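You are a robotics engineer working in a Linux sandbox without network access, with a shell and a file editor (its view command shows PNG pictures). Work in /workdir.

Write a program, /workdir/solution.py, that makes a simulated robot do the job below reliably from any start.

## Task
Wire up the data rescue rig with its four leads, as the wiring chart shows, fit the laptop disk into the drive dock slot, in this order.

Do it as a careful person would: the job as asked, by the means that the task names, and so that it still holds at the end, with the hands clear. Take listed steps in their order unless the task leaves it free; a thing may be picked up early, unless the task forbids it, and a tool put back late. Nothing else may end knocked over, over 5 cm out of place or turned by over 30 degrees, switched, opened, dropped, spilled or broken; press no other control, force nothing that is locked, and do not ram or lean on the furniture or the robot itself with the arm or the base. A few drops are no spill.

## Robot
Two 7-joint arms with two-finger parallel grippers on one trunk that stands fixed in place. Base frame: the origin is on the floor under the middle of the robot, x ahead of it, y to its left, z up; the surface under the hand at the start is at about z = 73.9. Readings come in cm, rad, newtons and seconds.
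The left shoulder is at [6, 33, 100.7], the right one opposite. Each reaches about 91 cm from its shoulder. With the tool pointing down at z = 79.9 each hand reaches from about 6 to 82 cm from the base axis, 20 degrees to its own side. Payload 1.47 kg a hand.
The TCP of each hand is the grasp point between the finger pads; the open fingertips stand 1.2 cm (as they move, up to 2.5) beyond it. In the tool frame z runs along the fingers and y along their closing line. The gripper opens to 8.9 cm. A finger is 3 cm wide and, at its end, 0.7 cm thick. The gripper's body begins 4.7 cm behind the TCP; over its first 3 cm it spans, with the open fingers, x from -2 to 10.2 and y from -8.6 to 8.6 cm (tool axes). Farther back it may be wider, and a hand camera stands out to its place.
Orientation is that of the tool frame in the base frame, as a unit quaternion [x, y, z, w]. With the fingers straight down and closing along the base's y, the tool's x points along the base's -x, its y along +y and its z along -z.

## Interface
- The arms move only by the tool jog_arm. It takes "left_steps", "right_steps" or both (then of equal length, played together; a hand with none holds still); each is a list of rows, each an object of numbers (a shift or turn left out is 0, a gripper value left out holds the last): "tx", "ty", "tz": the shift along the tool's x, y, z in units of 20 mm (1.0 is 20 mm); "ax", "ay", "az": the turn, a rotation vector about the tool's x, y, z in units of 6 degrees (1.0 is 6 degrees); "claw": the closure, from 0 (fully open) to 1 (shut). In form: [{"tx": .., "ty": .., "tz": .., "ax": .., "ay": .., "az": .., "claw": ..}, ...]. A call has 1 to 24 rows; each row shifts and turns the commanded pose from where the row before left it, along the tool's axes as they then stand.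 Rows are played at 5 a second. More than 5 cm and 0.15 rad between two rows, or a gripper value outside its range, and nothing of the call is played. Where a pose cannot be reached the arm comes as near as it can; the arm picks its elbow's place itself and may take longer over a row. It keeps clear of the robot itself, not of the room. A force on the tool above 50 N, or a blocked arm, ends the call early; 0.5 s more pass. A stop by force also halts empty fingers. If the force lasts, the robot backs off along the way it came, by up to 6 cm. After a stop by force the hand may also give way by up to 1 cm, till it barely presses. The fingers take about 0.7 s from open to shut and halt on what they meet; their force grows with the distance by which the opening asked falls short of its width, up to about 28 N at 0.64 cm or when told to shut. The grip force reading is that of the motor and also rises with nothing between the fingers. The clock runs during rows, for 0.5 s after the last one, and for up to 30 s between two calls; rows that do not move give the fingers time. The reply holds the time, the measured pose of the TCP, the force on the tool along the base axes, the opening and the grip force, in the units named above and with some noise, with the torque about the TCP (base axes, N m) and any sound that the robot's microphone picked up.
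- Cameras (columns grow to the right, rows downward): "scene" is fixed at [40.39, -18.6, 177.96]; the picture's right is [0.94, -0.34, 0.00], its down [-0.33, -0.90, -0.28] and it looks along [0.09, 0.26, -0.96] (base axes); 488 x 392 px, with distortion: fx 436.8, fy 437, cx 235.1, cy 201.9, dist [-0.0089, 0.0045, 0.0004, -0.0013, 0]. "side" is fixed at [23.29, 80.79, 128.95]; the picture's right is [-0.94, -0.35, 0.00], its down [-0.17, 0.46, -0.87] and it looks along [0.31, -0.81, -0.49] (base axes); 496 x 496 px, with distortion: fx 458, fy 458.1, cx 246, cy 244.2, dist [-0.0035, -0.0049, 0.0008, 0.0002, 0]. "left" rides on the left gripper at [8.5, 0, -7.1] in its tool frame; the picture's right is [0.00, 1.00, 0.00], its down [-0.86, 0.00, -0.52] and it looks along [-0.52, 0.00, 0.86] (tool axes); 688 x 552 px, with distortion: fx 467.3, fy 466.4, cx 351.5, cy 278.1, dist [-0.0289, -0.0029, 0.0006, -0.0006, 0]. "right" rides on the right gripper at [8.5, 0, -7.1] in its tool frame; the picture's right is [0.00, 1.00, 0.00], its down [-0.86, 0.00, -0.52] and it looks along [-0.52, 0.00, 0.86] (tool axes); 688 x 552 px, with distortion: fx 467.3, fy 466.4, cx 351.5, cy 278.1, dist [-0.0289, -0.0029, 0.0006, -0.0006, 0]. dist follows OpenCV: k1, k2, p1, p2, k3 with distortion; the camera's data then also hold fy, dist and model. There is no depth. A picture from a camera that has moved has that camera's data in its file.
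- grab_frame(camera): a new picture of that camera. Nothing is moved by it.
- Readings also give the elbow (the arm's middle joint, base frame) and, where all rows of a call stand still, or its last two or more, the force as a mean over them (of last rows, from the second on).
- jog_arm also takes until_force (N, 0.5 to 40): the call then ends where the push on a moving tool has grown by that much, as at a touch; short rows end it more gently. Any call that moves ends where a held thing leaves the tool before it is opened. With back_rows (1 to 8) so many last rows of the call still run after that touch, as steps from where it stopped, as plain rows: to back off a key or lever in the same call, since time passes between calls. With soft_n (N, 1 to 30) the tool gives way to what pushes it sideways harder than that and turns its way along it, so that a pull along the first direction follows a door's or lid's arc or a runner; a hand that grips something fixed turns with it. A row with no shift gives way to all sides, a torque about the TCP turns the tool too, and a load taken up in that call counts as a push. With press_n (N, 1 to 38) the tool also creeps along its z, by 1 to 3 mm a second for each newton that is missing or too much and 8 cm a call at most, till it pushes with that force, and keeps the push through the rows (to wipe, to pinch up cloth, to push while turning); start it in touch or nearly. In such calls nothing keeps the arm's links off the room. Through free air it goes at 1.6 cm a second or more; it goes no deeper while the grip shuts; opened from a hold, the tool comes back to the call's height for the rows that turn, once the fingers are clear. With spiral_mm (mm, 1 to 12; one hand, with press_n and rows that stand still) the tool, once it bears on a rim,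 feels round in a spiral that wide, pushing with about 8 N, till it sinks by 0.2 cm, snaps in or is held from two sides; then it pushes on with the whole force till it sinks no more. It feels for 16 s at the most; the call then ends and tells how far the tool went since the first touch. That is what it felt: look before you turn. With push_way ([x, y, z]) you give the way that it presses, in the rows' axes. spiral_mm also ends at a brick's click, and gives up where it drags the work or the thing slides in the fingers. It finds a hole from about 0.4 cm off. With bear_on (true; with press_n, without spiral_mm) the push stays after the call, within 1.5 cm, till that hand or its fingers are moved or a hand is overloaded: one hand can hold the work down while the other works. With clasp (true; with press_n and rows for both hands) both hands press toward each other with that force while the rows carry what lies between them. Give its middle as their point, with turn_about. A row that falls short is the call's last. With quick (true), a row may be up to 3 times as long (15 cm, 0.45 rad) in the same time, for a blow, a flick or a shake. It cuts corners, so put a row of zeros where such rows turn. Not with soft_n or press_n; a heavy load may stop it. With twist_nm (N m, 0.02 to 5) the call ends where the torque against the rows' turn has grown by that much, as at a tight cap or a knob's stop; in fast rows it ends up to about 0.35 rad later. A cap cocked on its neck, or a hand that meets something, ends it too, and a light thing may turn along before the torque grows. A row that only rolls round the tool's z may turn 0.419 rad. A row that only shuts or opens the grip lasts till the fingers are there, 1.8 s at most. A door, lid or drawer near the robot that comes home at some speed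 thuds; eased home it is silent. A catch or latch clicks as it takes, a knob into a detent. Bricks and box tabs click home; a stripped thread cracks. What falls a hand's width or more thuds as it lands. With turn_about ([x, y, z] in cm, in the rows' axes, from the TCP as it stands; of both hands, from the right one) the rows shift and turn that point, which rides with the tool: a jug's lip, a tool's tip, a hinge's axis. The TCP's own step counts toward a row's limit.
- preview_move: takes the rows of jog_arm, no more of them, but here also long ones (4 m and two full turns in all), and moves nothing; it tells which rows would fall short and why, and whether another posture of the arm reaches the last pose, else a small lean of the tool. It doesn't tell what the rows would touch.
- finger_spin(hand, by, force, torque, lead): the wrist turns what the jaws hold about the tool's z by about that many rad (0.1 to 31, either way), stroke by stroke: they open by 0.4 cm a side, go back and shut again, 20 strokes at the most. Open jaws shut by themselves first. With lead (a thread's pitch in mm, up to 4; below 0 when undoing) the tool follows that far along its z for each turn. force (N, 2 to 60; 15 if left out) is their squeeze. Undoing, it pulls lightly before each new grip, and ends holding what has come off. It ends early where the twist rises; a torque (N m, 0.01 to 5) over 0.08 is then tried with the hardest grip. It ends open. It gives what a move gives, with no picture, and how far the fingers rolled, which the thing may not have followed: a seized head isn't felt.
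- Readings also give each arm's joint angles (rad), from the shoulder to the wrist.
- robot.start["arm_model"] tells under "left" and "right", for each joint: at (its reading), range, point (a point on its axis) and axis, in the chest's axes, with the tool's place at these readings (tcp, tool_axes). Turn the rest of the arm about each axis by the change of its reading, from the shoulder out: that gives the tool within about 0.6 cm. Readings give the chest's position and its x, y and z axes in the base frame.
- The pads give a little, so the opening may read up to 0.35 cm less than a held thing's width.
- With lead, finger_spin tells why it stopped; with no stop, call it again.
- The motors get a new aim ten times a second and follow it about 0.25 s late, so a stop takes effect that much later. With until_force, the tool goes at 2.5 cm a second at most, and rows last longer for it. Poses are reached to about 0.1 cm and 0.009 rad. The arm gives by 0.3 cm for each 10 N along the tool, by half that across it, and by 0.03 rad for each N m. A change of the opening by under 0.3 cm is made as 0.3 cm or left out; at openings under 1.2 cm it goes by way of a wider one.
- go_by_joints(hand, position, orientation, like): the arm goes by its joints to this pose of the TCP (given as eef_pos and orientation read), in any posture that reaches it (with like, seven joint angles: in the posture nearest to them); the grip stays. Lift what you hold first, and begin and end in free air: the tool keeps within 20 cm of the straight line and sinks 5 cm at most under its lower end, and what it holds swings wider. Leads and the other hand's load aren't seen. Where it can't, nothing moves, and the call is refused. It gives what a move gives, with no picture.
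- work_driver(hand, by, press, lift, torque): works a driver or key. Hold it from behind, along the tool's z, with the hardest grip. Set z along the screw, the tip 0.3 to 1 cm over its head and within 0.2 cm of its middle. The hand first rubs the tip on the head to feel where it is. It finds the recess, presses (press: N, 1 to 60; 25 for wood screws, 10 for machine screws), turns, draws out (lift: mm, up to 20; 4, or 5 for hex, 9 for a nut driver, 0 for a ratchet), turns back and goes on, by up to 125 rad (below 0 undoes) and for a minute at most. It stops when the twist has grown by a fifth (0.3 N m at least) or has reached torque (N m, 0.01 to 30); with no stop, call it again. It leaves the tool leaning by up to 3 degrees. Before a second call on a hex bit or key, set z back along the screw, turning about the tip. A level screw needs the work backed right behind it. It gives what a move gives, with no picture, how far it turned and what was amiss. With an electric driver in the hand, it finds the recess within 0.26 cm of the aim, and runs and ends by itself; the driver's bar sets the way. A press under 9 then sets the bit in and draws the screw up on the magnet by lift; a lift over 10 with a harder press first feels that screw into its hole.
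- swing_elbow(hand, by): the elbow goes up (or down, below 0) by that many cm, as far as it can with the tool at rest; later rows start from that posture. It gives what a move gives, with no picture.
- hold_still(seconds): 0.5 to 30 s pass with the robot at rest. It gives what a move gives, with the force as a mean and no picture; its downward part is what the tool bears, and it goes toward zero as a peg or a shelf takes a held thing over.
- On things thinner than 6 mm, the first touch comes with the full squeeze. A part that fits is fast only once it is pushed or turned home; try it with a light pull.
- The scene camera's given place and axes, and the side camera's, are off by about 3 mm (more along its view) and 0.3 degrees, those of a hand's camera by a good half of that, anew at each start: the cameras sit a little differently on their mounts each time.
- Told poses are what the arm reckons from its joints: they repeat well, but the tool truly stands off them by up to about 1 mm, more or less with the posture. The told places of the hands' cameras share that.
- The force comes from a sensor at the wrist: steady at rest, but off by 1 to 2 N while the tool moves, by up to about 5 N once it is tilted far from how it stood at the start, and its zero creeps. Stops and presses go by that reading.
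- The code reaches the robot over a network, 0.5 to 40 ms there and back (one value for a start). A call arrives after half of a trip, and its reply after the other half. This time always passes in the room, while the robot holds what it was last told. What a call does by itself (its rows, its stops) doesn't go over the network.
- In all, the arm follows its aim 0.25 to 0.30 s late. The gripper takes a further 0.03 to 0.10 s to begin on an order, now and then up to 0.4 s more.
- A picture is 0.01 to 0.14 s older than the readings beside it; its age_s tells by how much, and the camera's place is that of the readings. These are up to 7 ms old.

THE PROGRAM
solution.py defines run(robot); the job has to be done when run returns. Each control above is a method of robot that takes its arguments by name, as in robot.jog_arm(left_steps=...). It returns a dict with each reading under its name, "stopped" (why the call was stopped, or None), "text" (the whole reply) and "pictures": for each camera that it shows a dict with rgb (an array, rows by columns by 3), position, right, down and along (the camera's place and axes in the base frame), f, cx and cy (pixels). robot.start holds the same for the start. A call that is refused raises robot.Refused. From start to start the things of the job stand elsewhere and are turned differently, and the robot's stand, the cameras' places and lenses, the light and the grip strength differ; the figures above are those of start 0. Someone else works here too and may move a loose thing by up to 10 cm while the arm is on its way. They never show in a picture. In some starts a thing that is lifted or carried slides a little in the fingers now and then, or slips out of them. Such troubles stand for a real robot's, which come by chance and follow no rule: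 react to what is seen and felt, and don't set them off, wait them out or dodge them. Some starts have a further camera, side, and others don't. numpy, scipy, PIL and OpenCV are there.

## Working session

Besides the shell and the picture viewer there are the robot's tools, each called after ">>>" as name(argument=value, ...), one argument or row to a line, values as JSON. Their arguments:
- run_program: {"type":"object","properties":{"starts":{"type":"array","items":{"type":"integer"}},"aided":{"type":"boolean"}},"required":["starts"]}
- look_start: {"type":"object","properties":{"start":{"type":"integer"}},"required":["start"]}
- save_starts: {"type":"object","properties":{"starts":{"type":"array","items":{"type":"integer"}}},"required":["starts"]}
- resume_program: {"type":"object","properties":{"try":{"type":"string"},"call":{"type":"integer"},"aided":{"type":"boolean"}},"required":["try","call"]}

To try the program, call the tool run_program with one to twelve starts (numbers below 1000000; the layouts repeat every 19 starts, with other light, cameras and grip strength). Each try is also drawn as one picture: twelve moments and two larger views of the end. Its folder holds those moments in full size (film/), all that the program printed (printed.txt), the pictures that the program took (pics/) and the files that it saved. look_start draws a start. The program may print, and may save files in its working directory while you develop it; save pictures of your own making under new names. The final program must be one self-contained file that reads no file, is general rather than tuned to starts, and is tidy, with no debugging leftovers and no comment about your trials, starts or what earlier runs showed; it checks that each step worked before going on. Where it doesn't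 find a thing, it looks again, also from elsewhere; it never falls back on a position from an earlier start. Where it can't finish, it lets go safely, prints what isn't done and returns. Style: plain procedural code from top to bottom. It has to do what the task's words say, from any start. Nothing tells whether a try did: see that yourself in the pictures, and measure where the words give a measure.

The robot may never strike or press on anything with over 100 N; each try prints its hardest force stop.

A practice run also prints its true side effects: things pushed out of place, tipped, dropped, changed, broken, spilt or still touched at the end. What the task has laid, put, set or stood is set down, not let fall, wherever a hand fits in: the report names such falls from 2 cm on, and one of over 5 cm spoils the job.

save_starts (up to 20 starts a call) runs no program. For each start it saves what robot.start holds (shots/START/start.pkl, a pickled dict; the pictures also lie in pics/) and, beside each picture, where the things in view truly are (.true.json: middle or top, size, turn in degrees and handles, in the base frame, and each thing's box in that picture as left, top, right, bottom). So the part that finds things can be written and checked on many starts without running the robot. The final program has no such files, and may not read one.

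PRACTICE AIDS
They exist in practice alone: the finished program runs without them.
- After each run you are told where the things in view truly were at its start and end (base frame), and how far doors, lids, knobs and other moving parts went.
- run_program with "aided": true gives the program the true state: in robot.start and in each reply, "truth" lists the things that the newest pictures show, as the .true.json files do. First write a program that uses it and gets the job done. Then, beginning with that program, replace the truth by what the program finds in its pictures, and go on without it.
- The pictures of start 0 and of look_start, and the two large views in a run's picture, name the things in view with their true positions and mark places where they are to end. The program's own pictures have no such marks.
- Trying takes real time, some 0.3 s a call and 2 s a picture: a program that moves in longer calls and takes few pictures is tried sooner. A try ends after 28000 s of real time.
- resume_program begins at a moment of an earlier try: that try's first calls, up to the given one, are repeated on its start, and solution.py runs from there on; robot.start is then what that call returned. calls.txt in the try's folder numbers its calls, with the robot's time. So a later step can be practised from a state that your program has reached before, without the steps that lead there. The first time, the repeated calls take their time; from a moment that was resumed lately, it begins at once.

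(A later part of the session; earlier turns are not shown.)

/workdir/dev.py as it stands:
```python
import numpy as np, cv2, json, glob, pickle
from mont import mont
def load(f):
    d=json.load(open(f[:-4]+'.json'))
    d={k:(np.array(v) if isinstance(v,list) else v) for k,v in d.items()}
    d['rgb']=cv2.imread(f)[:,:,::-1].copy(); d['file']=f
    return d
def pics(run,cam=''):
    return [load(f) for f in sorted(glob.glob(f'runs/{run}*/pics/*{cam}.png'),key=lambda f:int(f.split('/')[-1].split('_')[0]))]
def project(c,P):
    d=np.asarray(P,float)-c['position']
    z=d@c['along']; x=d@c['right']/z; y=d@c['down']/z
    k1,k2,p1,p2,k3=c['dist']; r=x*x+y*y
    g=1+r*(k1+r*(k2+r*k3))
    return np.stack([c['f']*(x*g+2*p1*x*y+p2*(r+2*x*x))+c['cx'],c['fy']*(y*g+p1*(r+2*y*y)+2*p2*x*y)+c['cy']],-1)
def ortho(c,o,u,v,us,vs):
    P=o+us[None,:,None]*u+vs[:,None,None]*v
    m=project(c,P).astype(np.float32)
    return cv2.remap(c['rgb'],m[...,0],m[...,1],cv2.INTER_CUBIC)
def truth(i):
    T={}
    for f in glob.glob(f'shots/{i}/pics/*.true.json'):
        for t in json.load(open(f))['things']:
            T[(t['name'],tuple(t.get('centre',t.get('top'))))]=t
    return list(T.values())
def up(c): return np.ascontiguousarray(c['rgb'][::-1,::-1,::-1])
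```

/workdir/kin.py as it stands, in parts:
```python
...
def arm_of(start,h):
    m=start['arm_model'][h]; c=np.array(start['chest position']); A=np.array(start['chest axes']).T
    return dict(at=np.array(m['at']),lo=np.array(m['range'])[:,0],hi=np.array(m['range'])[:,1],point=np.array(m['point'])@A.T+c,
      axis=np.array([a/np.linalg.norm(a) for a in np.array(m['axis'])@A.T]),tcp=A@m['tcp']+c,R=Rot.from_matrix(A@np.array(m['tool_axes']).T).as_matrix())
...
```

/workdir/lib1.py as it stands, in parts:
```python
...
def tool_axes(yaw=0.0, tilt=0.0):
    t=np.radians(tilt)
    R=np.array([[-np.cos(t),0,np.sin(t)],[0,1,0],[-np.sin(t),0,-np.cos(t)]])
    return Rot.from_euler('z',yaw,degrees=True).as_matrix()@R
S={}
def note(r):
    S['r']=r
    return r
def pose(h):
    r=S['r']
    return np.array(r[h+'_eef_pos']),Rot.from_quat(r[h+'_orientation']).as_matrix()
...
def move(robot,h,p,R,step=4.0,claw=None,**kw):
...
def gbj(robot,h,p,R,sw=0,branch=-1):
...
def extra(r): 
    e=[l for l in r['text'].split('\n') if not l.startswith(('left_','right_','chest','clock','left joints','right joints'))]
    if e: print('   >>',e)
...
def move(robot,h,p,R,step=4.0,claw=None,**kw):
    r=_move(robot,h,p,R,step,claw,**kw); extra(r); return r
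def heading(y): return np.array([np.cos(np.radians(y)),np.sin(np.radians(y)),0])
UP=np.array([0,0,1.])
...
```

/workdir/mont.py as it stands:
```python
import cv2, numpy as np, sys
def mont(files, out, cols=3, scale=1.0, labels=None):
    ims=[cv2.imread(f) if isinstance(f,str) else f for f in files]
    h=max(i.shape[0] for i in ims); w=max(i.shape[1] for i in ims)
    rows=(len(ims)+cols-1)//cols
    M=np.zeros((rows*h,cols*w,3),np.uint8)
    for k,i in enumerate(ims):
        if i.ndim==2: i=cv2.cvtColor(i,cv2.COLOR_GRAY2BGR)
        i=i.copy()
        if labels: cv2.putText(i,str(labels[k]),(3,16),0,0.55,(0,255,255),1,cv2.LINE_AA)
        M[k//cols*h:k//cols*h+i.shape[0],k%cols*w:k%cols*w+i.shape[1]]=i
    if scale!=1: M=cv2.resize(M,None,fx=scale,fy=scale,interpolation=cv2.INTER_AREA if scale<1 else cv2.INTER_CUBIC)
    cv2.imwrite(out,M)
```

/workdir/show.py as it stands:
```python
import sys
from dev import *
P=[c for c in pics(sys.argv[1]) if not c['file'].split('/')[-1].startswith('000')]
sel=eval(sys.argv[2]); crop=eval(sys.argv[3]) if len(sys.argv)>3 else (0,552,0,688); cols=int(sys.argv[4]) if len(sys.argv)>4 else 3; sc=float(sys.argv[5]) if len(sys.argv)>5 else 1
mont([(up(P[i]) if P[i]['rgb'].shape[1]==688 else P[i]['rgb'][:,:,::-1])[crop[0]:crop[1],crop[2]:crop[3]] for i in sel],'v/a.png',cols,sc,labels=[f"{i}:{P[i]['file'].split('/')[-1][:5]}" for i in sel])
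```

View /workdir/v/a.png

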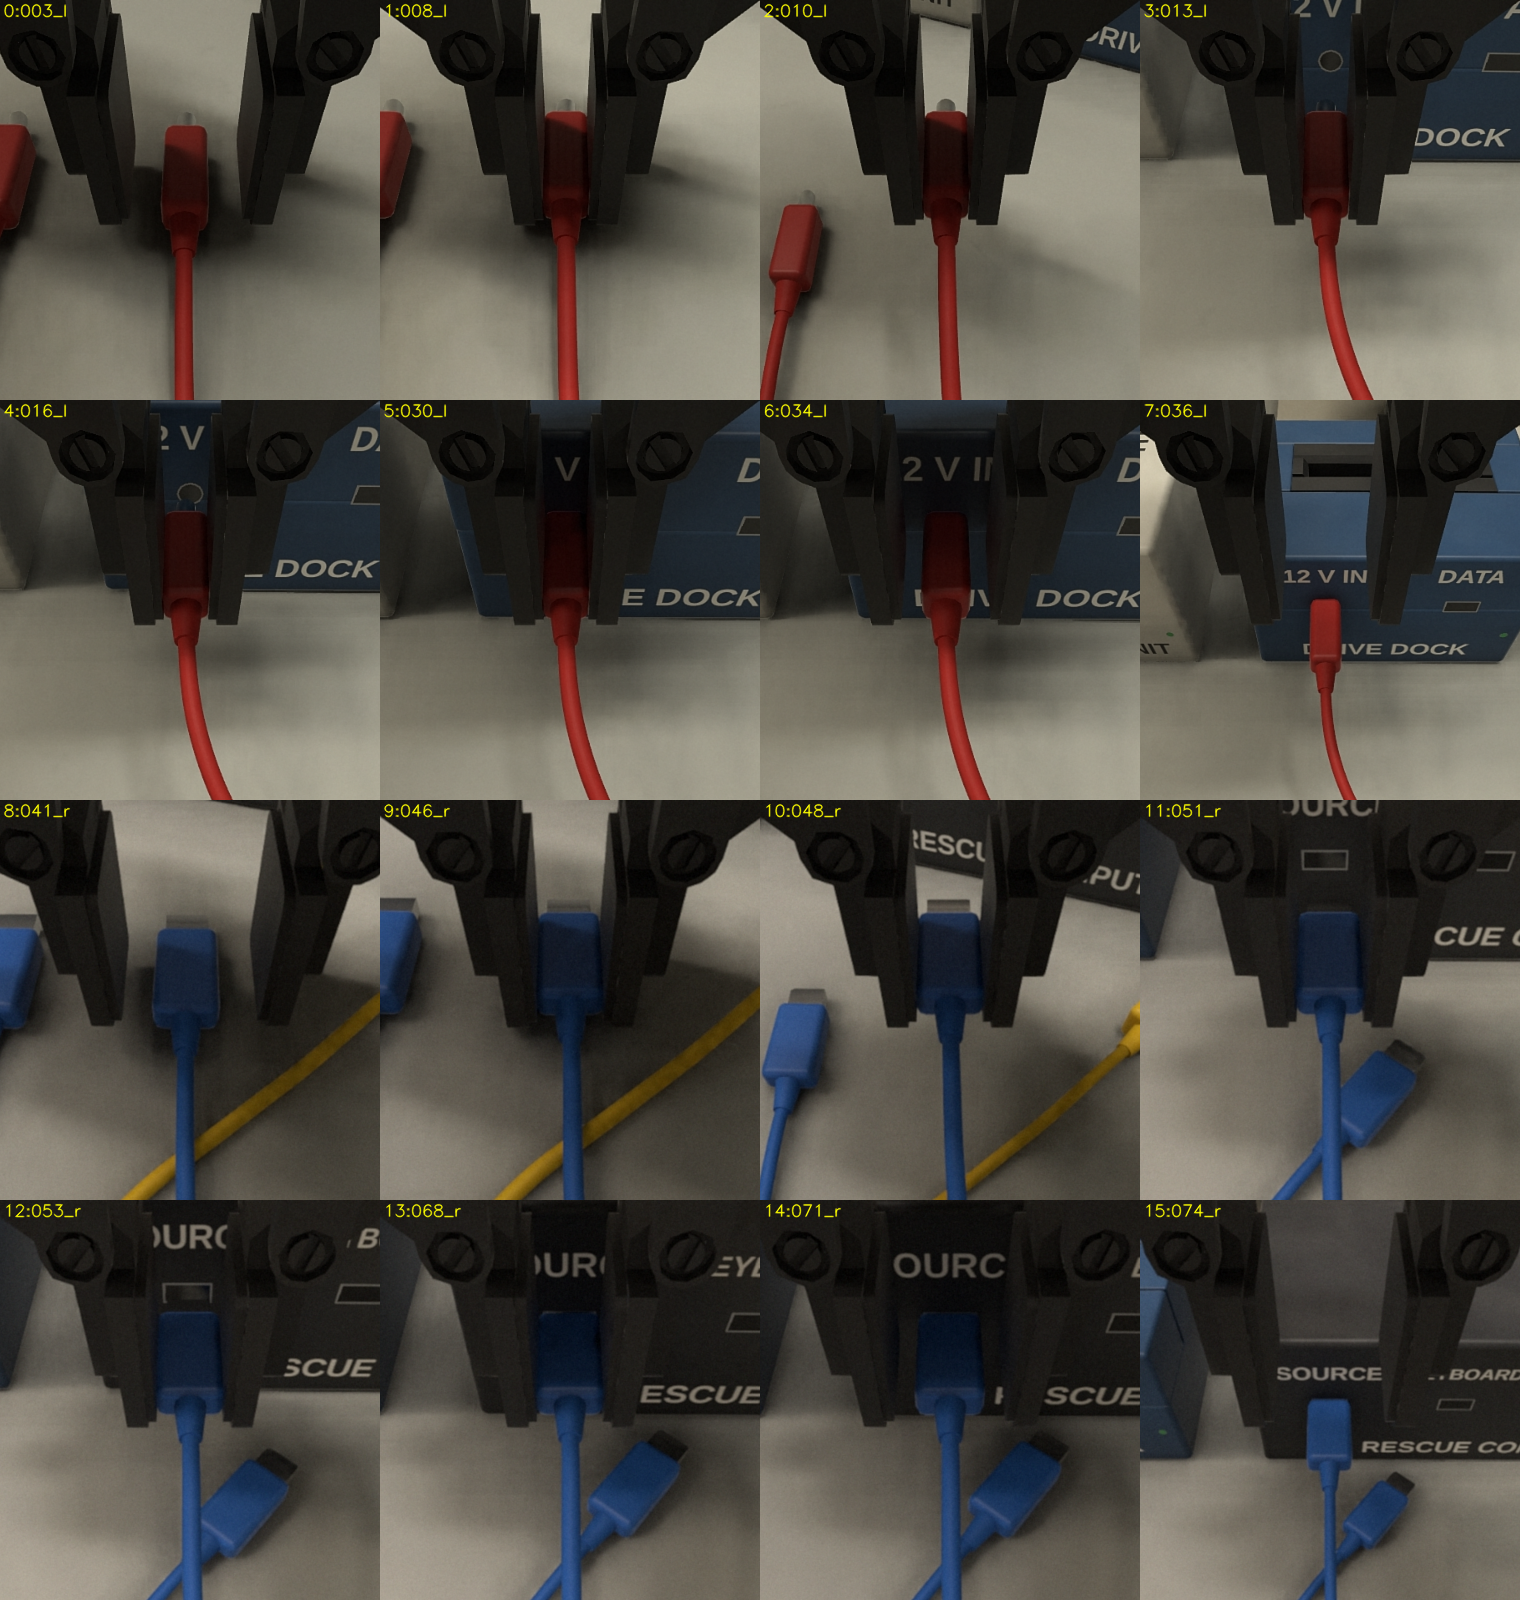

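```bash
cd /workdir; cat lib1.py > solution.py; cat >> solution.py <<'E'
import io, contextlib
def qmove(*a,**k):
    with contextlib.redirect_stdout(io.StringIO()): return move(*a,**k)
def exact(robot,h,p,R):
    aim=p.copy()
    for i in range(4):
        qmove(robot,h,aim,R); e=pose(h)[0]-p
        if np.abs(e[1:]).max()<.03: break
        aim-=.8*e
def probe(robot,h,c,yaw,size,sock,syaw,sw1,sw2):
    g=lambda:robot.grab_frame(camera=h)
    w,t,L=size; n=heading(yaw); R=tool_axes(yaw)
    tip=2.85
    p=np.array([c[0],c[1],73.9+2.45])+n*(L/2-tip)
    gbj(robot,h,p+6*UP,R,sw1)
    qmove(robot,h,p+.7*UP,R,claw=1-(w+1.6)/8.9)
    qmove(robot,h,p-.5*UP,R,step=.1,until_force=3)
    q=pose(h)[0]; p[2]=q[2]+.15
    qmove(robot,h,p,R)
    r=note(robot.jog_arm(**{h+'_steps':[{'claw':1}]})); print('grip',q[2],r[h+'_grip_width'],r[h+'_grasp_force'],r[h+'_ft_force'],r[h+'_eef_pos']); g()
    z0=r[h+'_eef_pos'][2]
    qmove(robot,h,p+4*UP,R); g()
    n=heading(syaw); R0=tool_axes(syaw); l=np.cross(UP,n)
    s=np.array(sock)-n*tip; s[2]=z0+4.5-t/2
    T=s+n*tip; T[2]=78.4
    gbj(robot,h,s-2.5*n,R0,sw2); qmove(robot,h,s-2*n,R0); g()
    for dy,dz,pit in [(0,0,0),(.1,0,0),(-.1,0,0),(.2,0,0),(-.2,0,0),(.3,0,0),(-.3,0,0),(0,.1,0),(0,-.1,0),(0,.2,0),(0,-.2,0),(0,.3,0),(0,-.3,0),(0,0,5),(0,0,-5)]:
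        R=tool_axes(syaw,pit); a=T+R@R0.T@(s-T)+dy*l+dz*UP
        exact(robot,h,a-.4*n,R); f0=np.array(S['r'][h+'_ft_force']); out=[]
        for d in (.35,.6,.9):
            r=qmove(robot,h,a+d*n,R,step=.15); e=pose(h)[0]-a
            out.append(f"{e@n:.2f} {e@l:.2f} {e[2]:.2f} F{np.array(r[h+'_ft_force'])-f0}")
        print('P',dy,dz,pit,' | '.join(out)); extra(r)
        qmove(robot,h,a-.4*n,R,step=.3)
    exact(robot,h,s-.4*n,R0); g()
    for d in np.arange(.6,3,.25):
        r=move(robot,h,s+d*n,R0)
        if abs(r[h+'_ft_force'][0])>30 or r['stopped']: break
    g()
    q=pose(h)[0]; move(robot,h,q,R0)
    r=note(robot.jog_arm(**{h+'_steps':[{'claw':1-(w+1.0)/8.9}]}))
    move(robot,h,q+8*UP-2*n,R0); g()
def run(robot):
    note(robot.start)
    gbj(robot,'left',[42,30,100],tool_axes(),30)
    probe(robot,'right',(54.2,-8.3),-25,(1.6,1.4,4.3),(62.77,-17.2,78.4),1.5,0,0)
    probe(robot,'right',(48.5,-25.8),10,(2.1,1.1,3.9),(63.28,-32.24,78.4),2.3,-20,-17)
    h='left'; R=tool_axes(76,20); c=np.array([43,40.7,83.3]); g=lambda:robot.grab_frame(camera=h)
    gbj(robot,h,c+6*UP-3*heading(76),R); g()
    move(robot,h,c,R,step=2); g()
    r=note(robot.jog_arm(left_steps=[{'claw':1}])); print(r['left_grip_width'],r['left_grasp_force'],r['left_ft_force']); g()
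    for d in (.5,1,2,4,9): move(robot,h,c+d*UP,R,step=1)
    g(); R=tool_axes(1.3,20); c=np.array([67.4,23,83.3+3.7])
    gbj(robot,h,c+5*UP,R,5); g()
    for d in np.arange(3,-1.5,-.3):
        r=move(robot,h,c+d*UP,R,step=.5)
        if abs(r['left_ft_force'][2])>30: break
    g(); move(robot,h,pose(h)[0],R); note(robot.jog_arm(left_steps=[{'claw':0}])); move(robot,h,c+6*UP-3*heading(0),R); g()
E
```

```text
(no output)
```

>>> run_program(
  starts=[0],
  aided=true,
)

```text
start 0: the program ran to its end; ended at 300 s after 297 calls; force stops 0; side effects: none; picture: runs/006_start0/film.png
truly, at the start (base frame, cm): red power lead middle [38.6, 25.1, 74.2]; red power plug middle [47.1, 32.0, 74.5], turned -64.0 degrees; red power plug middle [49.3, 27.5, 74.5], turned -64.0 degrees; blue data lead middle [42.6, 2.2, 74.3]; blue data plug middle [51.8, 8.0, 74.4], turned -71.0 degrees; blue data plug middle [53.5, 3.3, 74.4], turned -70.0 degrees; yellow network lead middle [46.4, -0.9, 74.2]; yellow network plug middle [57.5, -3.9, 74.6], turned -118.0 degrees; yellow network plug middle [54.2, -8.3, 74.6], turned -115.0 degrees; black video lead middle [34.6, -23.2, 74.1]; black video plug middle [46.8, -16.0, 74.4], turned -80.0 degrees; black video plug middle [48.5, -25.8, 74.4], turned -80.0 degrees; laptop disk middle [43.0, 40.7, 79.6], turned -14.0 degrees; drive dock slot top [67.4, 23.0, 78.3], turned -89.0 degrees; drive stand middle [43.0, 40.7, 75.3], turned -14.0 degrees
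truly, at the end (base frame, cm): red power lead middle [38.6, 25.1, 74.2]; red power plug middle [47.1, 32.0, 74.5], turned -64.0 degrees; red power plug middle [49.3, 27.5, 74.5], turned -64.0 degrees; blue data lead middle [42.8, 1.6, 74.2]; blue data plug middle [51.8, 8.0, 74.4], turned -71.0 degrees; blue data plug middle [53.5, 3.1, 74.4], turned -64.0 degrees; yellow network lead middle [50.3, -14.0, 75.6]; yellow network plug middle [58.0, -4.2, 74.6], turned -57.0 degrees; yellow network plug middle [62.2, -17.1, 78.4], turned -88.0 degrees; black video lead middle [43.6, -28.5, 75.1]; black video plug middle [46.8, -16.0, 74.4], turned -80.0 degrees; black video plug middle [62.4, -32.1, 78.3], turned -88.0 degrees; laptop disk middle [67.4, 23.0, 83.3], turned -89.0 degrees; drive dock slot top [67.4, 23.0, 78.3], turned -89.0 degrees; wiring chart middle [87.7, 9.0, 91.0], turned -88.0 degrees; drive stand middle [43.0, 40.7, 75.3], turned -14.0 degrees
0.02 -0.01 -0.09] [ 0.09 -0.12  0.12] F [-0.2, 0.6, -0.9] w 6.99 None 278.6
move left [43.  40.7 84.3] err [-0.02 -0.01 -0.1 ] [ 0.   -0.19  0.11] F [-0.3, 0.8, -0.8] w 6.99 None 279.4
move left [43.  40.7 85.3] err [-0.04  0.03 -0.03] [ 0.   -0.19  0.11] F [-0.3, 0.7, -0.8] w 6.99 None 280.1
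move left [43.  40.7 87.3] err [-0.02  0.02 -0.05] [ 0.   -0.19  0.11] F [-0.3, 0.7, -0.7] w 6.99 None 281.1
move left [43.  40.7 92.3] err [-0.05 -0.07 -0.01] [ 0.   -0.19  0.11] F [-0.2, 0.6, -0.6] w 6.99 None 282.7
gbj left [67.4 23.  92. ] err [ 0.04 -0.04  0.  ] [ 0.1  -0.03  0.11] q [-0.06  0.34  0.25  1.86 -0.26  0.61 -2.76] dq [-0.02  0.    0.03 -0.   -0.02  0.01  0.02] None 2.1
move left [67.4 23.  90. ] err [ 0.    0.03 -0.03] [0.08 0.08 0.23] F [0.1, -0.6, -0.7] w 6.99 None 286.2
move left [67.4 23.  89.7] err [0.02 0.04 0.01] [0.08 0.08 0.23] F [0.0, -0.5, -0.6] w 6.99 None 286.9
move left [67.4 23.  89.4] err [0.01 0.04 0.  ] [0.08 0.08 0.23] F [0.0, -0.5, -0.7] w 6.99 None 287.7
move left [67.4 23.  89.1] err [-0.01 -0.02  0.02] [0.08 0.08 0.23] F [-0.4, -0.5, -1.0] w 6.99 None 288.5
move left [67.4 23.  88.8] err [ 0.03 -0.04  0.05] [0.08 0.08 0.23] F [-0.2, -0.5, -1.0] w 6.99 None 289.2
move left [67.4 23.  88.5] err [ 0.03 -0.06  0.05] [ 0.08 -0.03  0.23] F [0.1, -0.7, -0.7] w 6.99 None 290.0
move left [67.4 23.  88.2] err [-0.07 -0.04 -0.03] [0.08 0.08 0.23] F [-0.2, -0.5, -0.8] w 6.99 None 290.7
move left [67.4 23.  87.9] err [ 0.   -0.02 -0.06] [0.08 0.08 0.23] F [-0.2, -0.6, -0.8] w 6.99 None 291.5
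move left [67.4 23.  87.6] err [-0.02  0.01 -0.01] [0.08 0.08 0.23] F [-0.1, -0.5, -0.9] w 6.99 None 292.3
move left [67.4 23.  87.3] err [0.02 0.   0.04] [0.08 0.08 0.23] F [-0.2, -0.5, -0.9] w 6.99 None 293.0
move left [67.4 23.  87. ] err [ 0.02 -0.02 -0.01] [ 0.08 -0.03  0.23] F [-0.1, -0.4, -0.9] w 6.99 None 293.8
move left [67.4 23.  86.7] err [ 0.02 -0.01  0.23] [-0.03 -0.04  0.21] F [-0.4, -0.1, 1.9] w 6.99 None 294.5
move left [67.4 23.  86.4] err [0.04 0.   0.53] [-0.03 -0.04  0.21] F [-2.6, 0.5, 6.5] w 6.99 None 295.3
move left [67.4 23.  86.1] err [0.04 0.   0.82] [-0.03 -0.04  0.21] F [-5.4, 1.1, 10.5] w 6.99 None 296.1
move left [67.4 23.  85.8] err [ 0.09 -0.01  1.1 ] [-0.03 -0.17  0.21] F [-6.8, 1.7, 14.4] w 6.99 None 296.8
move left [67.49 22.99 86.9 ] err [ 0.01 -0.01  0.  ] [-0.05 -0.04  0.32] F [0.1, -0.2, 0.6] w 6.99 None 297.6
move left [64.4 23.  93. ] err [0.03 0.01 0.02] [ 0.05 -0.04 -0.24] F [-0.3, -0.4, 0.5] w 8.88 None 299.9
```

```bash
cd /workdir; cut -c1-200 runs/006_start0/printed.txt | grep -v gbj | sed 's/^move [a-z]* //; s/  */ /g' | head -62; python3 show.py 006 "[2,7,8,9,10,12,15,16,17,18]" "(0,480,150,540)" 5
```

```text
grip 76.31 1.59 28.0 [0.0, 0.2, 0.2] [53.54, -8.03, 76.38]
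P 0 0 0 0.33 0.04 -0.03 F[-0.3 0. 0. ] | 0.49 0.11 0.00 F[-2.1 1.7 0.9] | 0.66 0.13 0.00 F[-5.5 1.2 2.5]
P 0.1 0 0 0.32 0.01 0.00 F[-0.1 -0.2 0.2] | 0.56 0.02 0.01 F[-1.1 1.1 0.8] | 0.68 0.04 0.00 F[-4.9 0.4 2.2]
P -0.1 0 0 0.29 -0.02 -0.01 F[-0.2 0. -0.1] | 0.29 0.02 -0.13 F[-6.5 -0.5 2. ] | 0.29 0.04 -0.17 F[-11.2 -1.4 3.4]
P 0.2 0 0 0.32 -0.04 -0.04 F[-0.2 0.1 0.1] | 0.52 -0.03 0.00 F[-2.5 -0.6 1.8] | 0.67 -0.03 0.01 F[-5.8 -1.2 2.8]
P -0.2 0 0 0.29 -0.00 -0.07 F[-1.1 0. -0.2] | 0.30 0.01 -0.06 F[-8.1 -0.7 2.6] | 0.30 0.05 -0.21 F[-13.8 -1.1 4.2]
P 0.3 0 0 0.35 -0.06 -0.05 F[-0.1 0. 0. ] | 0.53 -0.12 0.00 F[-3.6 -1.7 2.1] | 0.73 -0.13 -0.01 F[-6.8 -2.8 3.4]
P -0.3 0 0 0.30 0.03 -0.07 F[-1.8 0.2 -0.7] | 0.30 0.03 -0.05 F[-8.4 -0.7 2.2] | 0.32 0.03 -0.04 F[-15. -1.5 4.6]
P 0 0.1 0 0.35 0.06 -0.05 F[-2. 1.1 0.5] | 0.54 0.12 -0.07 F[-3.3 1.5 0.4] | 0.73 0.13 -0.10 F[-6.1 1.4 1.2]
P 0 -0.1 0 0.29 -0.00 0.01 F[-2.4 -0.3 0.3] | 0.53 0.14 0.11 F[-3.1 0.7 1.8] | 0.81 0.13 0.10 F[-4. 0.7 2.4]
P 0 0.2 0 0.34 0.06 -0.03 F[-2. 0.9 0.2] | 0.48 0.11 -0.15 F[-2.2 1.7 -0.8] | 0.72 0.11 -0.16 F[-5. 1.4 0.3]
P 0 -0.2 0 0.35 0.06 -0.03 F[-2.5 0.8 0.8] | 0.36 0.06 -0.01 F[-8. -0.6 3.9] | 0.37 0.05 0.00 F[-15.5 -1.7 7.4]
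P 0 0.3 0 0.39 0.06 -0.04 F[-1.3 0.9 -0.1] | 0.47 0.08 -0.22 F[-2.4 2.1 -1.9] | 0.72 0.13 -0.22 F[-5.2 2.1 -0.9]
P 0 -0.3 0 0.29 -0.03 -0.05 F[-2.5 -0.5 0. ] | 0.30 -0.00 -0.07 F[-7. -0.6 1.4] | 0.31 0.01 -0.08 F[-13.9 -1.5 4.3]
P 0 0 5 0.38 0.10 -0.04 F[-0.8 1.2 0. ] | 0.56 0.12 0.07 F[-3.9 2.2 1. ] | 0.66 0.09 0.08 F[-7.3 1.5 2.7]
P 0 0 -5 0.34 0.04 -0.05 F[-0.1 0.3 0.1] | 0.52 0.11 0.04 F[-2.7 1.3 0.7] | 0.67 0.11 0.04 F[-6.7 0.7 2.7]
[ 60.52 -17.26 80.18] err [-0.06 0.12 0.03] [ 0.11 0. -0.01] F [-3.2, 1.3, 1.4] w 1.59 None 121.6
[ 60.77 -17.25 80.18] err [-0.16 0.12 0.04] [ 0.23 0.12 -0.01] F [-4.8, 1.4, 2.3] w 1.59 None 122.3
[ 61.02 -17.25 80.18] err [-0.14 0.12 0.05] [ 0.23 0.23 -0.01] F [-6.1, 1.2, 2.9] w 1.59 None 123.1
[ 61.27 -17.24 80.18] err [-0.35 0.11 0.05] [ 0.22 0.35 -0.01] F [-9.2, 1.1, 3.6] w 1.59 None 123.9
[ 61.52 -17.23 80.18] err [-0.44 0.1 0.05] [-0.12 0.57 0.1 ] F [-11.3, 0.4, 4.7] w 1.59 None 124.6
[ 61.77 -17.23 80.18] err [-0.64 0.1 0.06] [-0.12 0.69 0.22] F [-16.2, 0.1, 7.0] w 1.59 None 125.4
[ 62.02 -17.22 80.18] err [-0.61 0.1 0.06] [-0.12 0.69 0.22] F [-15.2, 0.1, 6.4] w 1.59 None 126.1
 >> ['heard: snap']
[ 62.27 -17.21 80.18] err [-0.84 0.11 0.04] [-0.12 0.23 -0.12] F [-21.6, -1.0, 7.4] w 1.59 None 126.9
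[ 62.52 -17.21 80.18] err [-1.08 0.11 0.03] [-0.11 -0. -0.24] F [-30.2, -2.8, 12.8] w 1.59 None 127.7
[ 61.44 -17.1 80.21] err [ 0. -0.01 0. ] [-0.11 -0.23 -0.12] F [-4.3, 0.5, 1.8] w 1.59 None 128.4
[ 59.44 -17.15 88.21] err [-0. -0.03 0. ] [-0.11 -0.23 -0.01] F [-0.1, 0.2, -0.1] w 2.61 None 130.6
grip 76.29 2.07 28.0 [0.0, 0.3, 0.3] [47.66, -26.02, 76.45]
P 0 0 0 0.19 0.02 -0.07 F[-2.8 -0.2 1. ] | 0.20 0.02 -0.05 F[-9.9 -0.3 3. ] | 0.21 0.02 -0.05 F[-14.3 -0.7 4.7]
P 0.1 0 0 0.23 0.04 -0.01 F[-2.7 0.4 1. ] | 0.34 0.06 -0.02 F[-7. 0.1 3. ] | 0.43 0.07 -0.01 F[-11. 0.2 4.6]
P -0.1 0 0 0.18 0.03 -0.07 F[-3.5 -0.5 1. ] | 0.19 0.03 -0.06 F[-7.6 -0.3 1.9] | 0.20 0.03 -0.06 F[-14.8 -0.7 4.9]
P 0.2 0 0 0.23 0.07 -0.04 F[-1.8 0. 0.1] | 0.39 0.05 -0.04 F[-6. 0.1 1.6] | 0.46 0.04 -0.02 F[-10.3 -0.3 3.6]
P -0.2 0 0 0.20 0.05 0.02 F[-2.7 -0.1 -0.1] | 0.20 0.06 -0.06 F[-8. -0.2 2.2] | 0.22 0.07 -0.07 F[-15.8 -1.6 4.8]
P 0.3 0 0 0.24 0.08 -0.03 F[-3.2 0.1 0.4] | 0.25 0.08 -0.09 F[-7.3 -0.1 1.2] | 0.27 0.08 -0.09 F[-15.2 -0.6 4.9]
P -0.3 0 0 0.19 0.04 -0.04 F[-2. 0.4 0. ] | 0.21 0.04 -0.03 F[-8.1 0.1 1.5] | 0.22 0.05 -0.09 F[-15.4 -0.2 4.4]
P 0 0.1 0 0.20 0.01 0.01 F[-3. -0.4 0.9] | 0.21 0.04 -0.04 F[-7.7 -0.3 2.3] | 0.21 0.06 -0.04 F[-14.7 -0.6 5.2]
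P 0 -0.1 0 0.21 0.07 0.05 F[-2.8 0.5 1.3] | 0.27 0.13 0.07 F[-7.3 0.5 3.1] | 0.41 0.15 0.07 F[-9.4 1.1 4. ]
P 0 0.2 0 0.20 0.09 0.09 F[-0.8 -0.3 -0.2] | 0.21 0.10 0.04 F[-7.8 -0.4 2.3] | 0.42 0.16 -0.16 F[-6.8 1.1 -0.5]
P 0 -0.2 0 0.24 0.09 0.02 F[-0.1 0. -0.1] | 0.27 0.11 0.00 F[-4.8 0.8 1.8] | 0.28 0.12 0.02 F[-12.9 0.5 5.3]
P 0 0.3 0 0.21 0.06 0.06 F[-1. -0.1 -0.2] | 0.22 0.07 0.02 F[-6. -0.5 1.7] | 0.45 0.17 -0.22 F[-4.9 1.3 -2.5]
P 0 -0.3 0 0.19 0.06 0.08 F[-0.1 0. 0. ] | 0.21 0.04 0.05 F[-5.2 -0.3 1.6] | 0.21 0.04 -0.02 F[-12.6 -0.6 4. ]
P 0 0 5 0.20 0.01 0.05 F[-0.1 0. -0.1] | 0.27 0.11 0.07 F[-5.1 -0.2 2.2] | 0.41 0.17 0.05 F[-8.2 0.3 3.4]
P 0 0 -5 0.19 0.11 0.01 F[-0.1 0.2 0.1] | 0.25 0.10 0.03 F[-3.7 0.5 2.3] | 0.42 0.14 0.05 F[-7.4 0.7 3.4]
[ 61.03 -32.33 80.4 ] err [-0.28 0.14 0.01] [-0.23 0.11 0.11] F [-1.5, 1.3, -3.3] w 2.07 None 262.0
[ 61.28 -32.32 80.4 ] err [-0.49 0.14 0. ] [-0.24 0.34 0.11] F [-8.1, 1.3, 3.0] w 2.07 None 262.8
[ 61.53 -32.31 80.4 ] err [-0.62 0.19 0.04] [-0.24 0.45 0.11] F [-12.1, 1.1, 5.1] w 2.07 None 263.5
[ 61.78 -32.3 80.4 ] err [-0.75 0.15 0.04] [-0.24 0.68 0.22] F [-15.1, 1.3, 6.2] w 2.07 None 264.3
[ 62.03 -32.29 80.4 ] err [-0.86 0.18 0.05] [-0.25 0.8 0.22] F [-18.3, 0.7, 7.5] w 2.07 None 265.0
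[ 62.28 -32.28 80.4 ] err [-1.1 0.16 0.05] [-0.25 1.14 0.22] F [-23.2, 0.7, 9.9] w 2.07 None 265.8
[ 62.53 -32.27 80.4 ] err [-0.99 0.17 0.02] [-0.25 0.91 0.11] F [-20.8, 0.8, 8.1] w 2.07 None 266.6
 >> ['heard: snap']
[ 62.78 -32.26 80.4 ] err [-1.23 0.17 0.03] [-0.37 1.25 -0.01] F [-26.9, -0.2, 11.0] w 2.07 None 267.3
[ 63.03 -32.25 80.4 ] err [-1.36 0.16 -0.08] [-0.49 1.59 -0.01] F [-30.1, 0.1, 10.4] w 2.13 None 268.1
[ 61.67 -32.09 80.32] err [-0.03 0.02 -0.05] [-0.23 0.11 -0.24] F [2.4, 0.7, -4.0] w 2.13 None 268.9
[ 59.67 -32.17 88.32] err [-0.26 0.04 -0.03] [-0.23 0.11 -0.24] F [-0.5, 0.5, -0.6] w 3.09 None 271.4
[43. 40.7 83.3] err [ 0.04 -0.02 -0.08] [ 0.09 -0.12 0.12] F [0.1, 0.6, 0.4] w 8.88 None 276.1
6.99 28.1 [-0.3, 0.5, 0.6]
[43. 40.7 83.8] err [-0.02 -0.01 -0.09] [ 0.09 -0.12 0.12] F [-0.2, 0.6, -0.9] w 6.99 None 278.6
[43. 40.7 84.3] err [-0.02 -0.01 -0.1 ] [ 0. -0.19 0.11] F [-0.3, 0.8, -0.8] w 6.99 None 279.4
[43. 40.7 85.3] err [-0.04 0.03 -0.03] [ 0. -0.19 0.11] F [-0.3, 0.7, -0.8] w 6.99 None 280.1
[43. 40.7 87.3] err [-0.02 0.02 -0.05] [ 0. -0.19 0.11] F [-0.3, 0.7, -0.7] w 6.99 None 281.1
```

View /workdir/v/a.png

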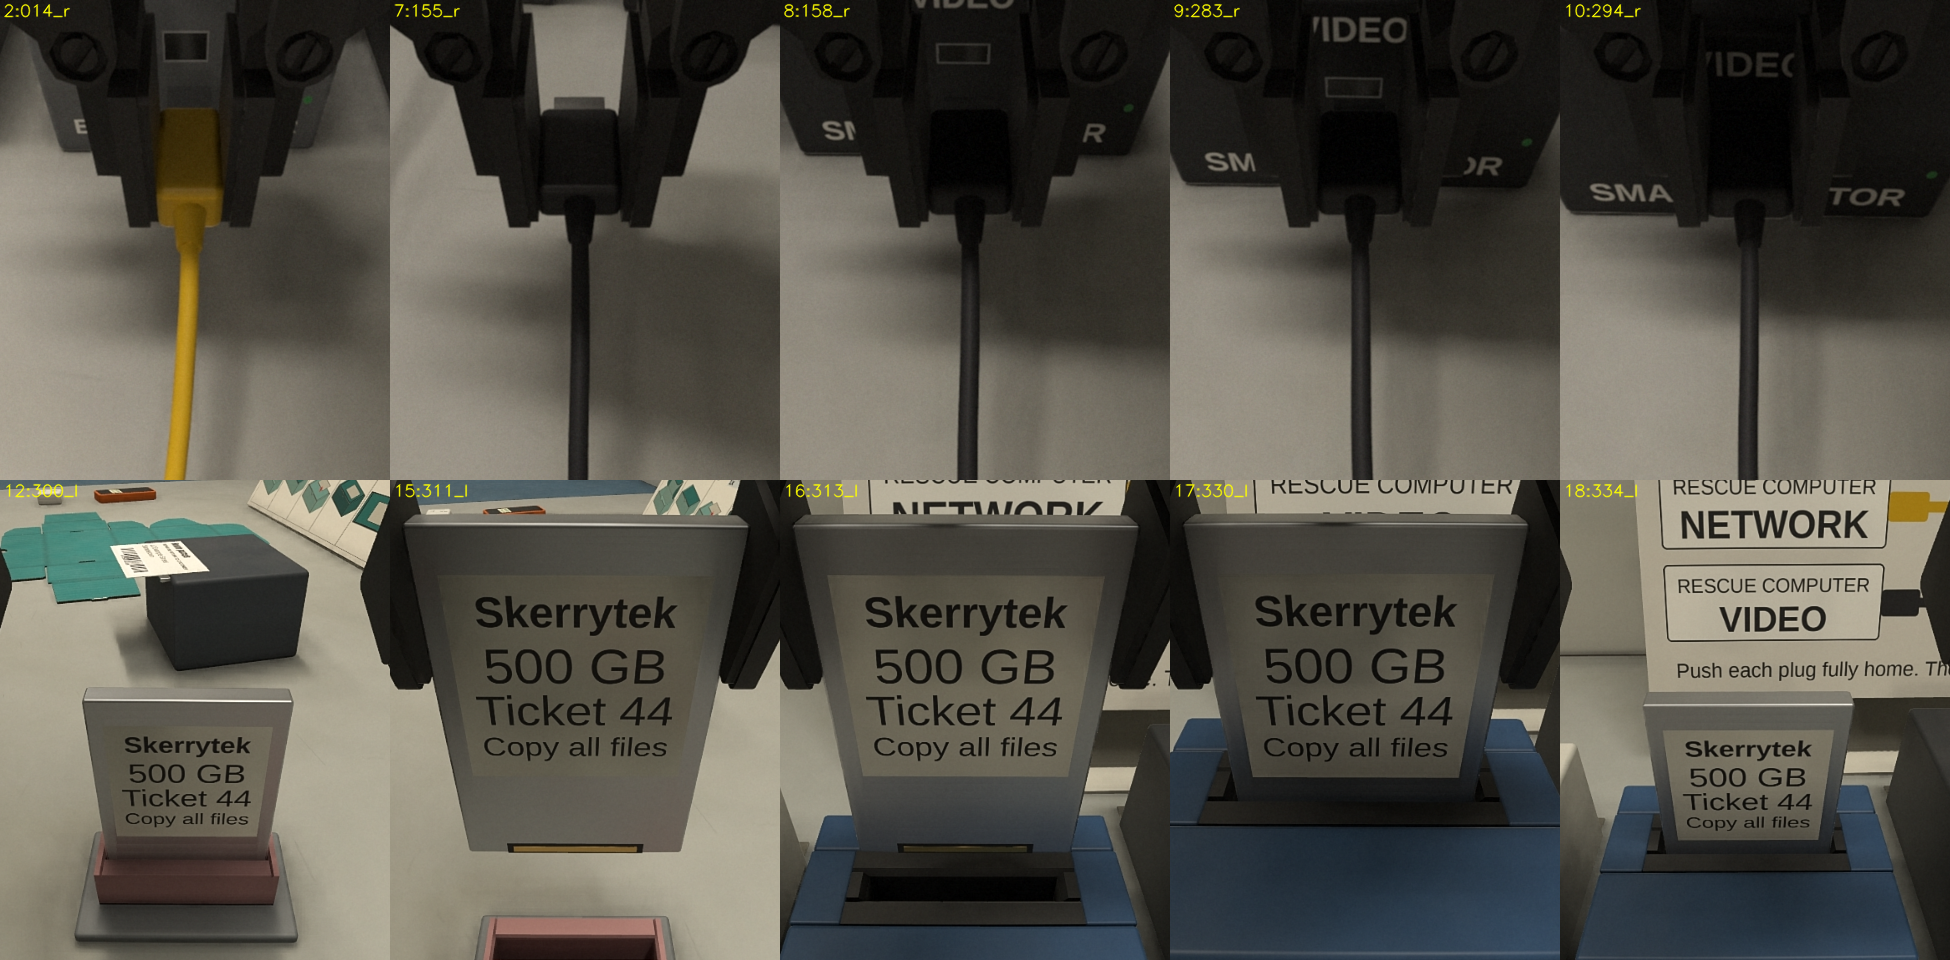

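```bash
cd /workdir; cat >> dev.py <<'E'
def grid(c,o,u,v,u0,u1,v0,v1,res,step=1,gain=1):
    im=ortho(c,np.array(o,float),np.array(u,float),np.array(v,float),np.arange(u0,u1,res),np.arange(v1,v0,-res))[:,:,::-1]
    im=(255*(im/255.)**(1/gain)).astype(np.uint8).copy()
    for a in np.arange(np.ceil(u0/step)*step,u1,step):
        for b in np.arange(np.ceil(v0/step)*step,v1,step):
            cv2.circle(im,(int(round((a-u0)/res)),int(round((v1-b)/res))),1,(0,0,255),-1)
        cv2.putText(im,'%g'%a,(int((a-u0)/res)-5,im.shape[0]-4),0,.35,(0,255,255))
    for b in np.arange(np.ceil(v0/step)*step,v1,step): cv2.putText(im,'%g'%b,(0,int((v1-b)/res)+3),0,.35,(0,255,255))
    return im
E
python3 - <<'E'
from dev import *
P=pics('003')[4:]
a=grid(P[1],[48,-2+1.3,92],[-1,0,0],[0,0,1],-8,8,-4,18,.04,2,1.6)
ims=[a]
for i in (4,7,17):
    T=truth(i); s=[t for t in T if 'slot' in t['name']][0]; z=s['top'][2]-4.4
    y=np.radians(s['yaw']+90); n=np.array([np.cos(y),np.sin(y),0]); u=np.array([n[1],-n[0],0])
    ims.append(grid(load(f'shots/{i}/pics/000_scene.png'),[*s['top'][:2],z],u,n,30,100,-55,45,.182,10))
top=np.hstack([i[:549] for i in ims])
Q=pics('002')[4:]
f={c['file'][-13:].strip('/'):c for c in Q}
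def pl(name,c,yaw,z):
    y=np.radians(yaw); n=np.array([np.cos(y),np.sin(y),0]); u=np.array([n[1],-n[0],0])
    return grid(f[name],[*c,z],u,n,-2,2,-4.5,3,.0137,1,1.3)
b=np.hstack([pl('014_left.png',(47.1,32),26,74.5),pl('017_left.png',(53.5,3.3),20,74.4),pl('030_right.png',(54.2,-8.3),-25,74.6),pl('047_right.png',(46.8,-16),10,74.45),grid(P[-1],[67.4,23,73.9],[0,-1,0],[1,0,0],40,95,-45,30,.137,10)])
mont([top,b],'v/a.png',1)
E
```

```text
(no output)
```

View /workdir/v/a.png

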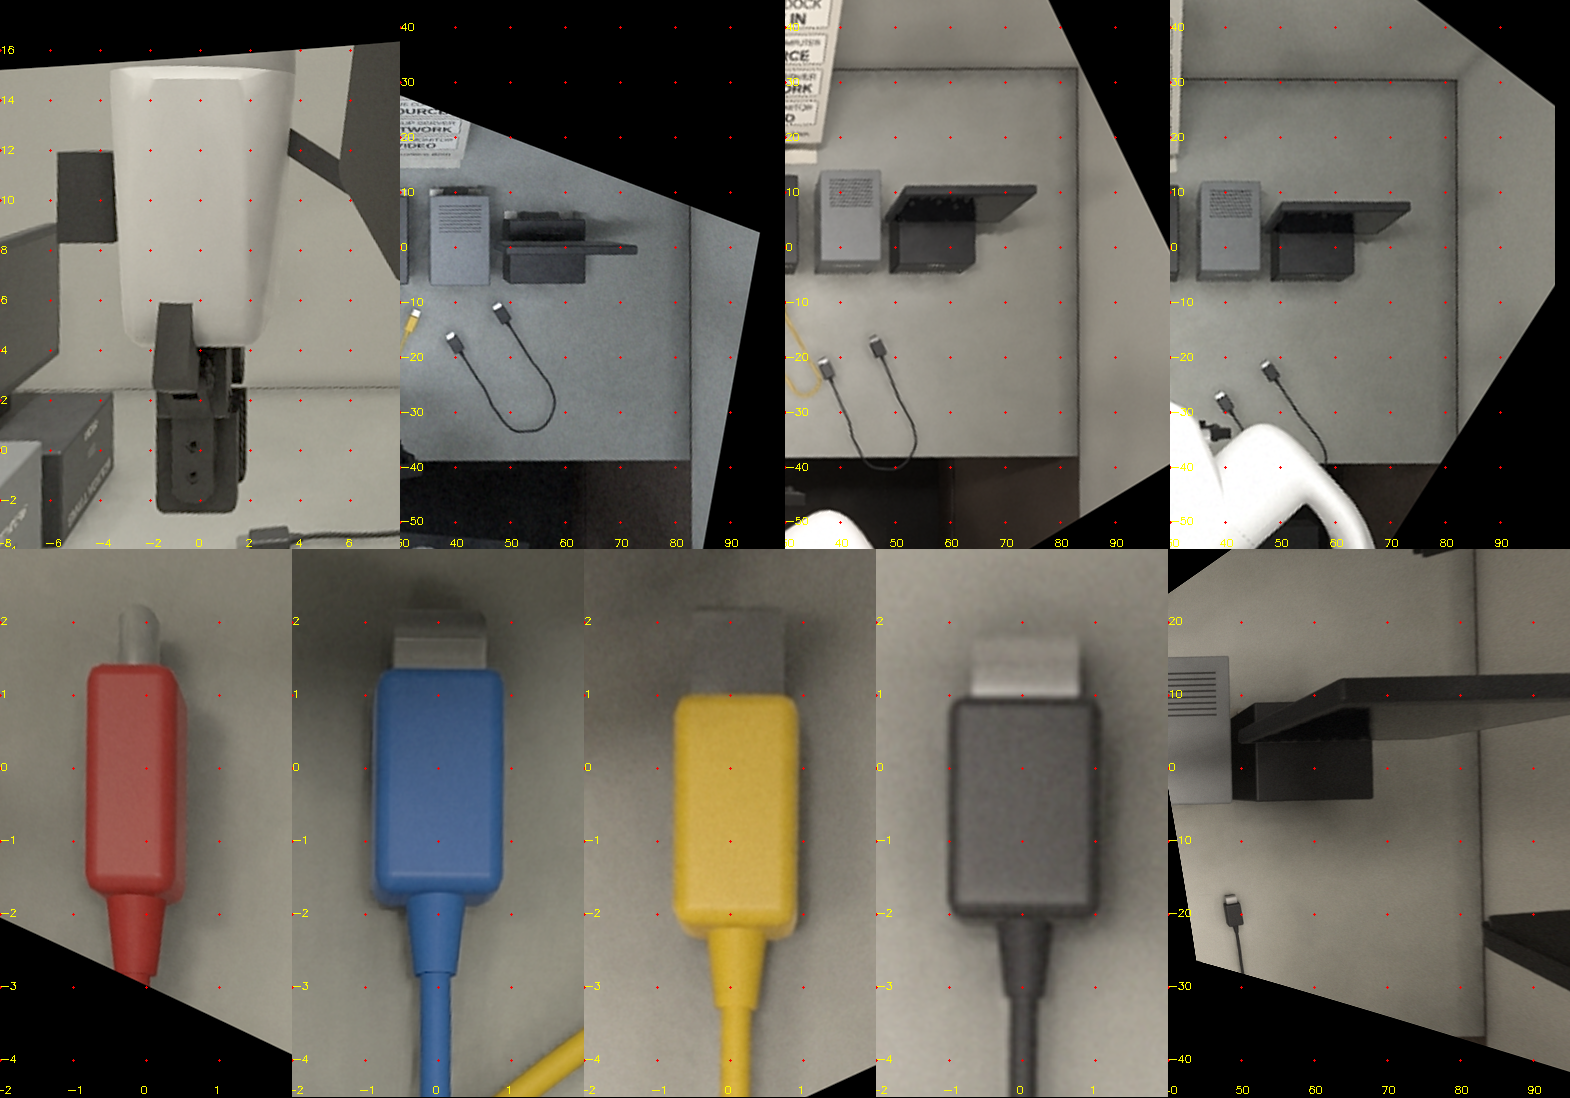

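```bash
cd /workdir; python3 - <<'E'
from dev import *
from kin import *
np.set_printoptions(precision=3,suppress=True,linewidth=160)
for i in range(12):
    d=pickle.load(open(f'shots/{i}/start.pkl','rb'))
    for h in ('left','right'):
        c=d['pictures'][h]; R=arm_of(d,h)['R']; p=np.array(d[h+'_eef_pos'])
        K=np.array([[c['f'],0,c['cx']],[0,c['fy'],c['cy']],[0,0,1]]); K2=np.array([[1868,0,1376],[0,1868,0],[0,0,1.]])
        m=cv2.initUndistortRectifyMap(K,c['dist'],None,K2,(2752,800),cv2.CV_32FC1)
        g=cv2.remap(cv2.cvtColor(c['rgb'],7).astype(np.float32),*m,cv2.INTER_CUBIC)
        out=[]
        for s in (-1,1):
            col=g[:,1376+s*880-15:1376+s*880+15].mean(1); y=250+np.argmin(np.gradient(cv2.GaussianBlur(col,(0,0),2).ravel())[250:420])
            row=g[y+30:y+40].mean(0); gr=np.gradient(cv2.GaussianBlur(row,(0,0),2).ravel())*s
            a=1376+s*970; x=a-70+np.argmax(gr[a-70:a+70]); out+=[(x-1376)/4,y/4]
        print(i,h[0],R.T@(c['position']-p),R.T@c['along'],(R.T@c['right'])[[0,2]],c['f'],c['cx'],c['cy'],d[h+'_grip_width'],np.array(out))
E
```

```text
0 l [ 8.469  0.093 -7.051] [-0.518  0.     0.856] [-0. -0.] 467.3 351.5 278.1 8.88 [-239.75   84.25  239.75   83.25]
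0 r [ 8.547 -0.038 -7.131] [-0.518  0.     0.856] [ 0.    -0.001] 467.3 351.5 278.1 8.88 [-253.     64.75  244.75   82.25]
1 l [ 8.426  0.093 -7.063] [-0.517  0.001  0.856] [ 0.001 -0.001] 467.3 351.5 278.1 8.88 [-245.25   78.5   230.     78.5 ]
1 r [ 8.574 -0.036 -7.136] [-0.517  0.001  0.856] [ 0.001 -0.001] 467.3 351.5 278.1 8.88 [-240.5    63.    231.75   76.25]
2 l [ 8.443  0.074 -7.028] [-0.516 -0.     0.856] [-0.002 -0.   ] 467.3 351.5 278.1 8.89 [-239.75   76.25  230.     76.5 ]
2 r [ 8.533 -0.05  -7.147] [-0.516 -0.     0.856] [-0.001 -0.001] 467.3 351.5 278.1 8.89 [-227.75   79.    255.75   80.25]
3 l [ 8.478  0.057 -7.043] [-0.517 -0.001  0.856] [0.001 0.002] 467.3 351.5 278.1 8.88 [-239.75   73.    240.75   73.25]
3 r [ 8.54  -0.048 -7.14 ] [-0.517 -0.001  0.856] [0.001 0.002] 467.3 351.5 278.1 8.88 [-241.75   77.    236.25   75.75]
4 l [ 8.474  0.082 -7.036] [-0.517  0.001  0.856] [0.003 0.   ] 467.3 351.5 278.1 8.88 [-252.     74.75  242.5    73.5 ]
4 r [ 8.522 -0.059 -7.117] [-0.517  0.001  0.856] [0.003 0.   ] 467.3 351.5 278.1 8.88 [-248.75   78.    249.75   80.  ]
5 l [ 8.47   0.068 -7.05 ] [-0.517 -0.001  0.856] [-0.     0.001] 467.3 351.5 278.1 8.87 [-225.25   87.25  234.25   85.5 ]
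5 r [ 8.549 -0.048 -7.122] [-0.517 -0.001  0.856] [-0.     0.001] 467.3 351.5 278.1 8.87 [-240.25   76.75  241.25   74.25]
6 l [ 8.448  0.088 -7.041] [-0.518  0.     0.856] [0.001 0.001] 467.3 351.5 278.1 8.89 [-229.25   72.    233.     71.5 ]
6 r [ 8.576 -0.017 -7.145] [-0.518 -0.     0.856] [0.001 0.001] 467.3 351.5 278.1 8.89 [-225.25   64.75  242.25   82.25]
7 l [ 8.49   0.076 -7.038] [-0.516  0.002  0.856] [-0.    -0.002] 467.3 351.5 278.1 8.87 [-225.25   82.75  237.75   81.5 ]
7 r [ 8.531 -0.052 -7.133] [-0.516  0.001  0.856] [-0.    -0.002] 467.3 351.5 278.1 8.87 [-239.5    73.25  238.25   74.  ]
8 l [ 8.451  0.072 -7.069] [-0.517  0.     0.856] [ 0. -0.] 467.3 351.5 278.1 8.88 [-248.     74.    236.25   73.25]
8 r [ 8.546 -0.038 -7.152] [-0.517  0.     0.856] [0. 0.] 467.3 351.5 278.1 8.88 [-244.75   62.5   243.75   65.  ]
9 l [ 8.452  0.067 -7.037] [-0.517 -0.     0.856] [0. 0.] 467.3 351.5 278.1 8.89 [-243.5    85.    235.75   85.25]
9 r [ 8.536 -0.033 -7.114] [-0.517 -0.     0.856] [0. 0.] 467.3 351.5 278.1 8.89 [-256.25   84.5   229.25   84.  ]
10 l [ 8.435  0.069 -7.041] [-0.517 -0.     0.856] [0.    0.001] 467.3 351.5 278.1 8.88 [-225.25   74.25  231.5    77.25]
10 r [ 8.542 -0.045 -7.108] [-0.517 -0.001  0.856] [0.    0.001] 467.3 351.5 278.1 8.88 [-225.25   81.25  245.     83.75]
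11 l [ 8.442  0.083 -7.037] [-0.516  0.002  0.857] [ 0.001 -0.001] 467.3 351.5 278.1 8.87 [-240.    70.5  229.    69. ]
11 r [ 8.521 -0.042 -7.098] [-0.516  0.002  0.857] [ 0.001 -0.001] 467.3 351.5 278.1 8.87 [-231.     87.25  251.     85.5 ]
```

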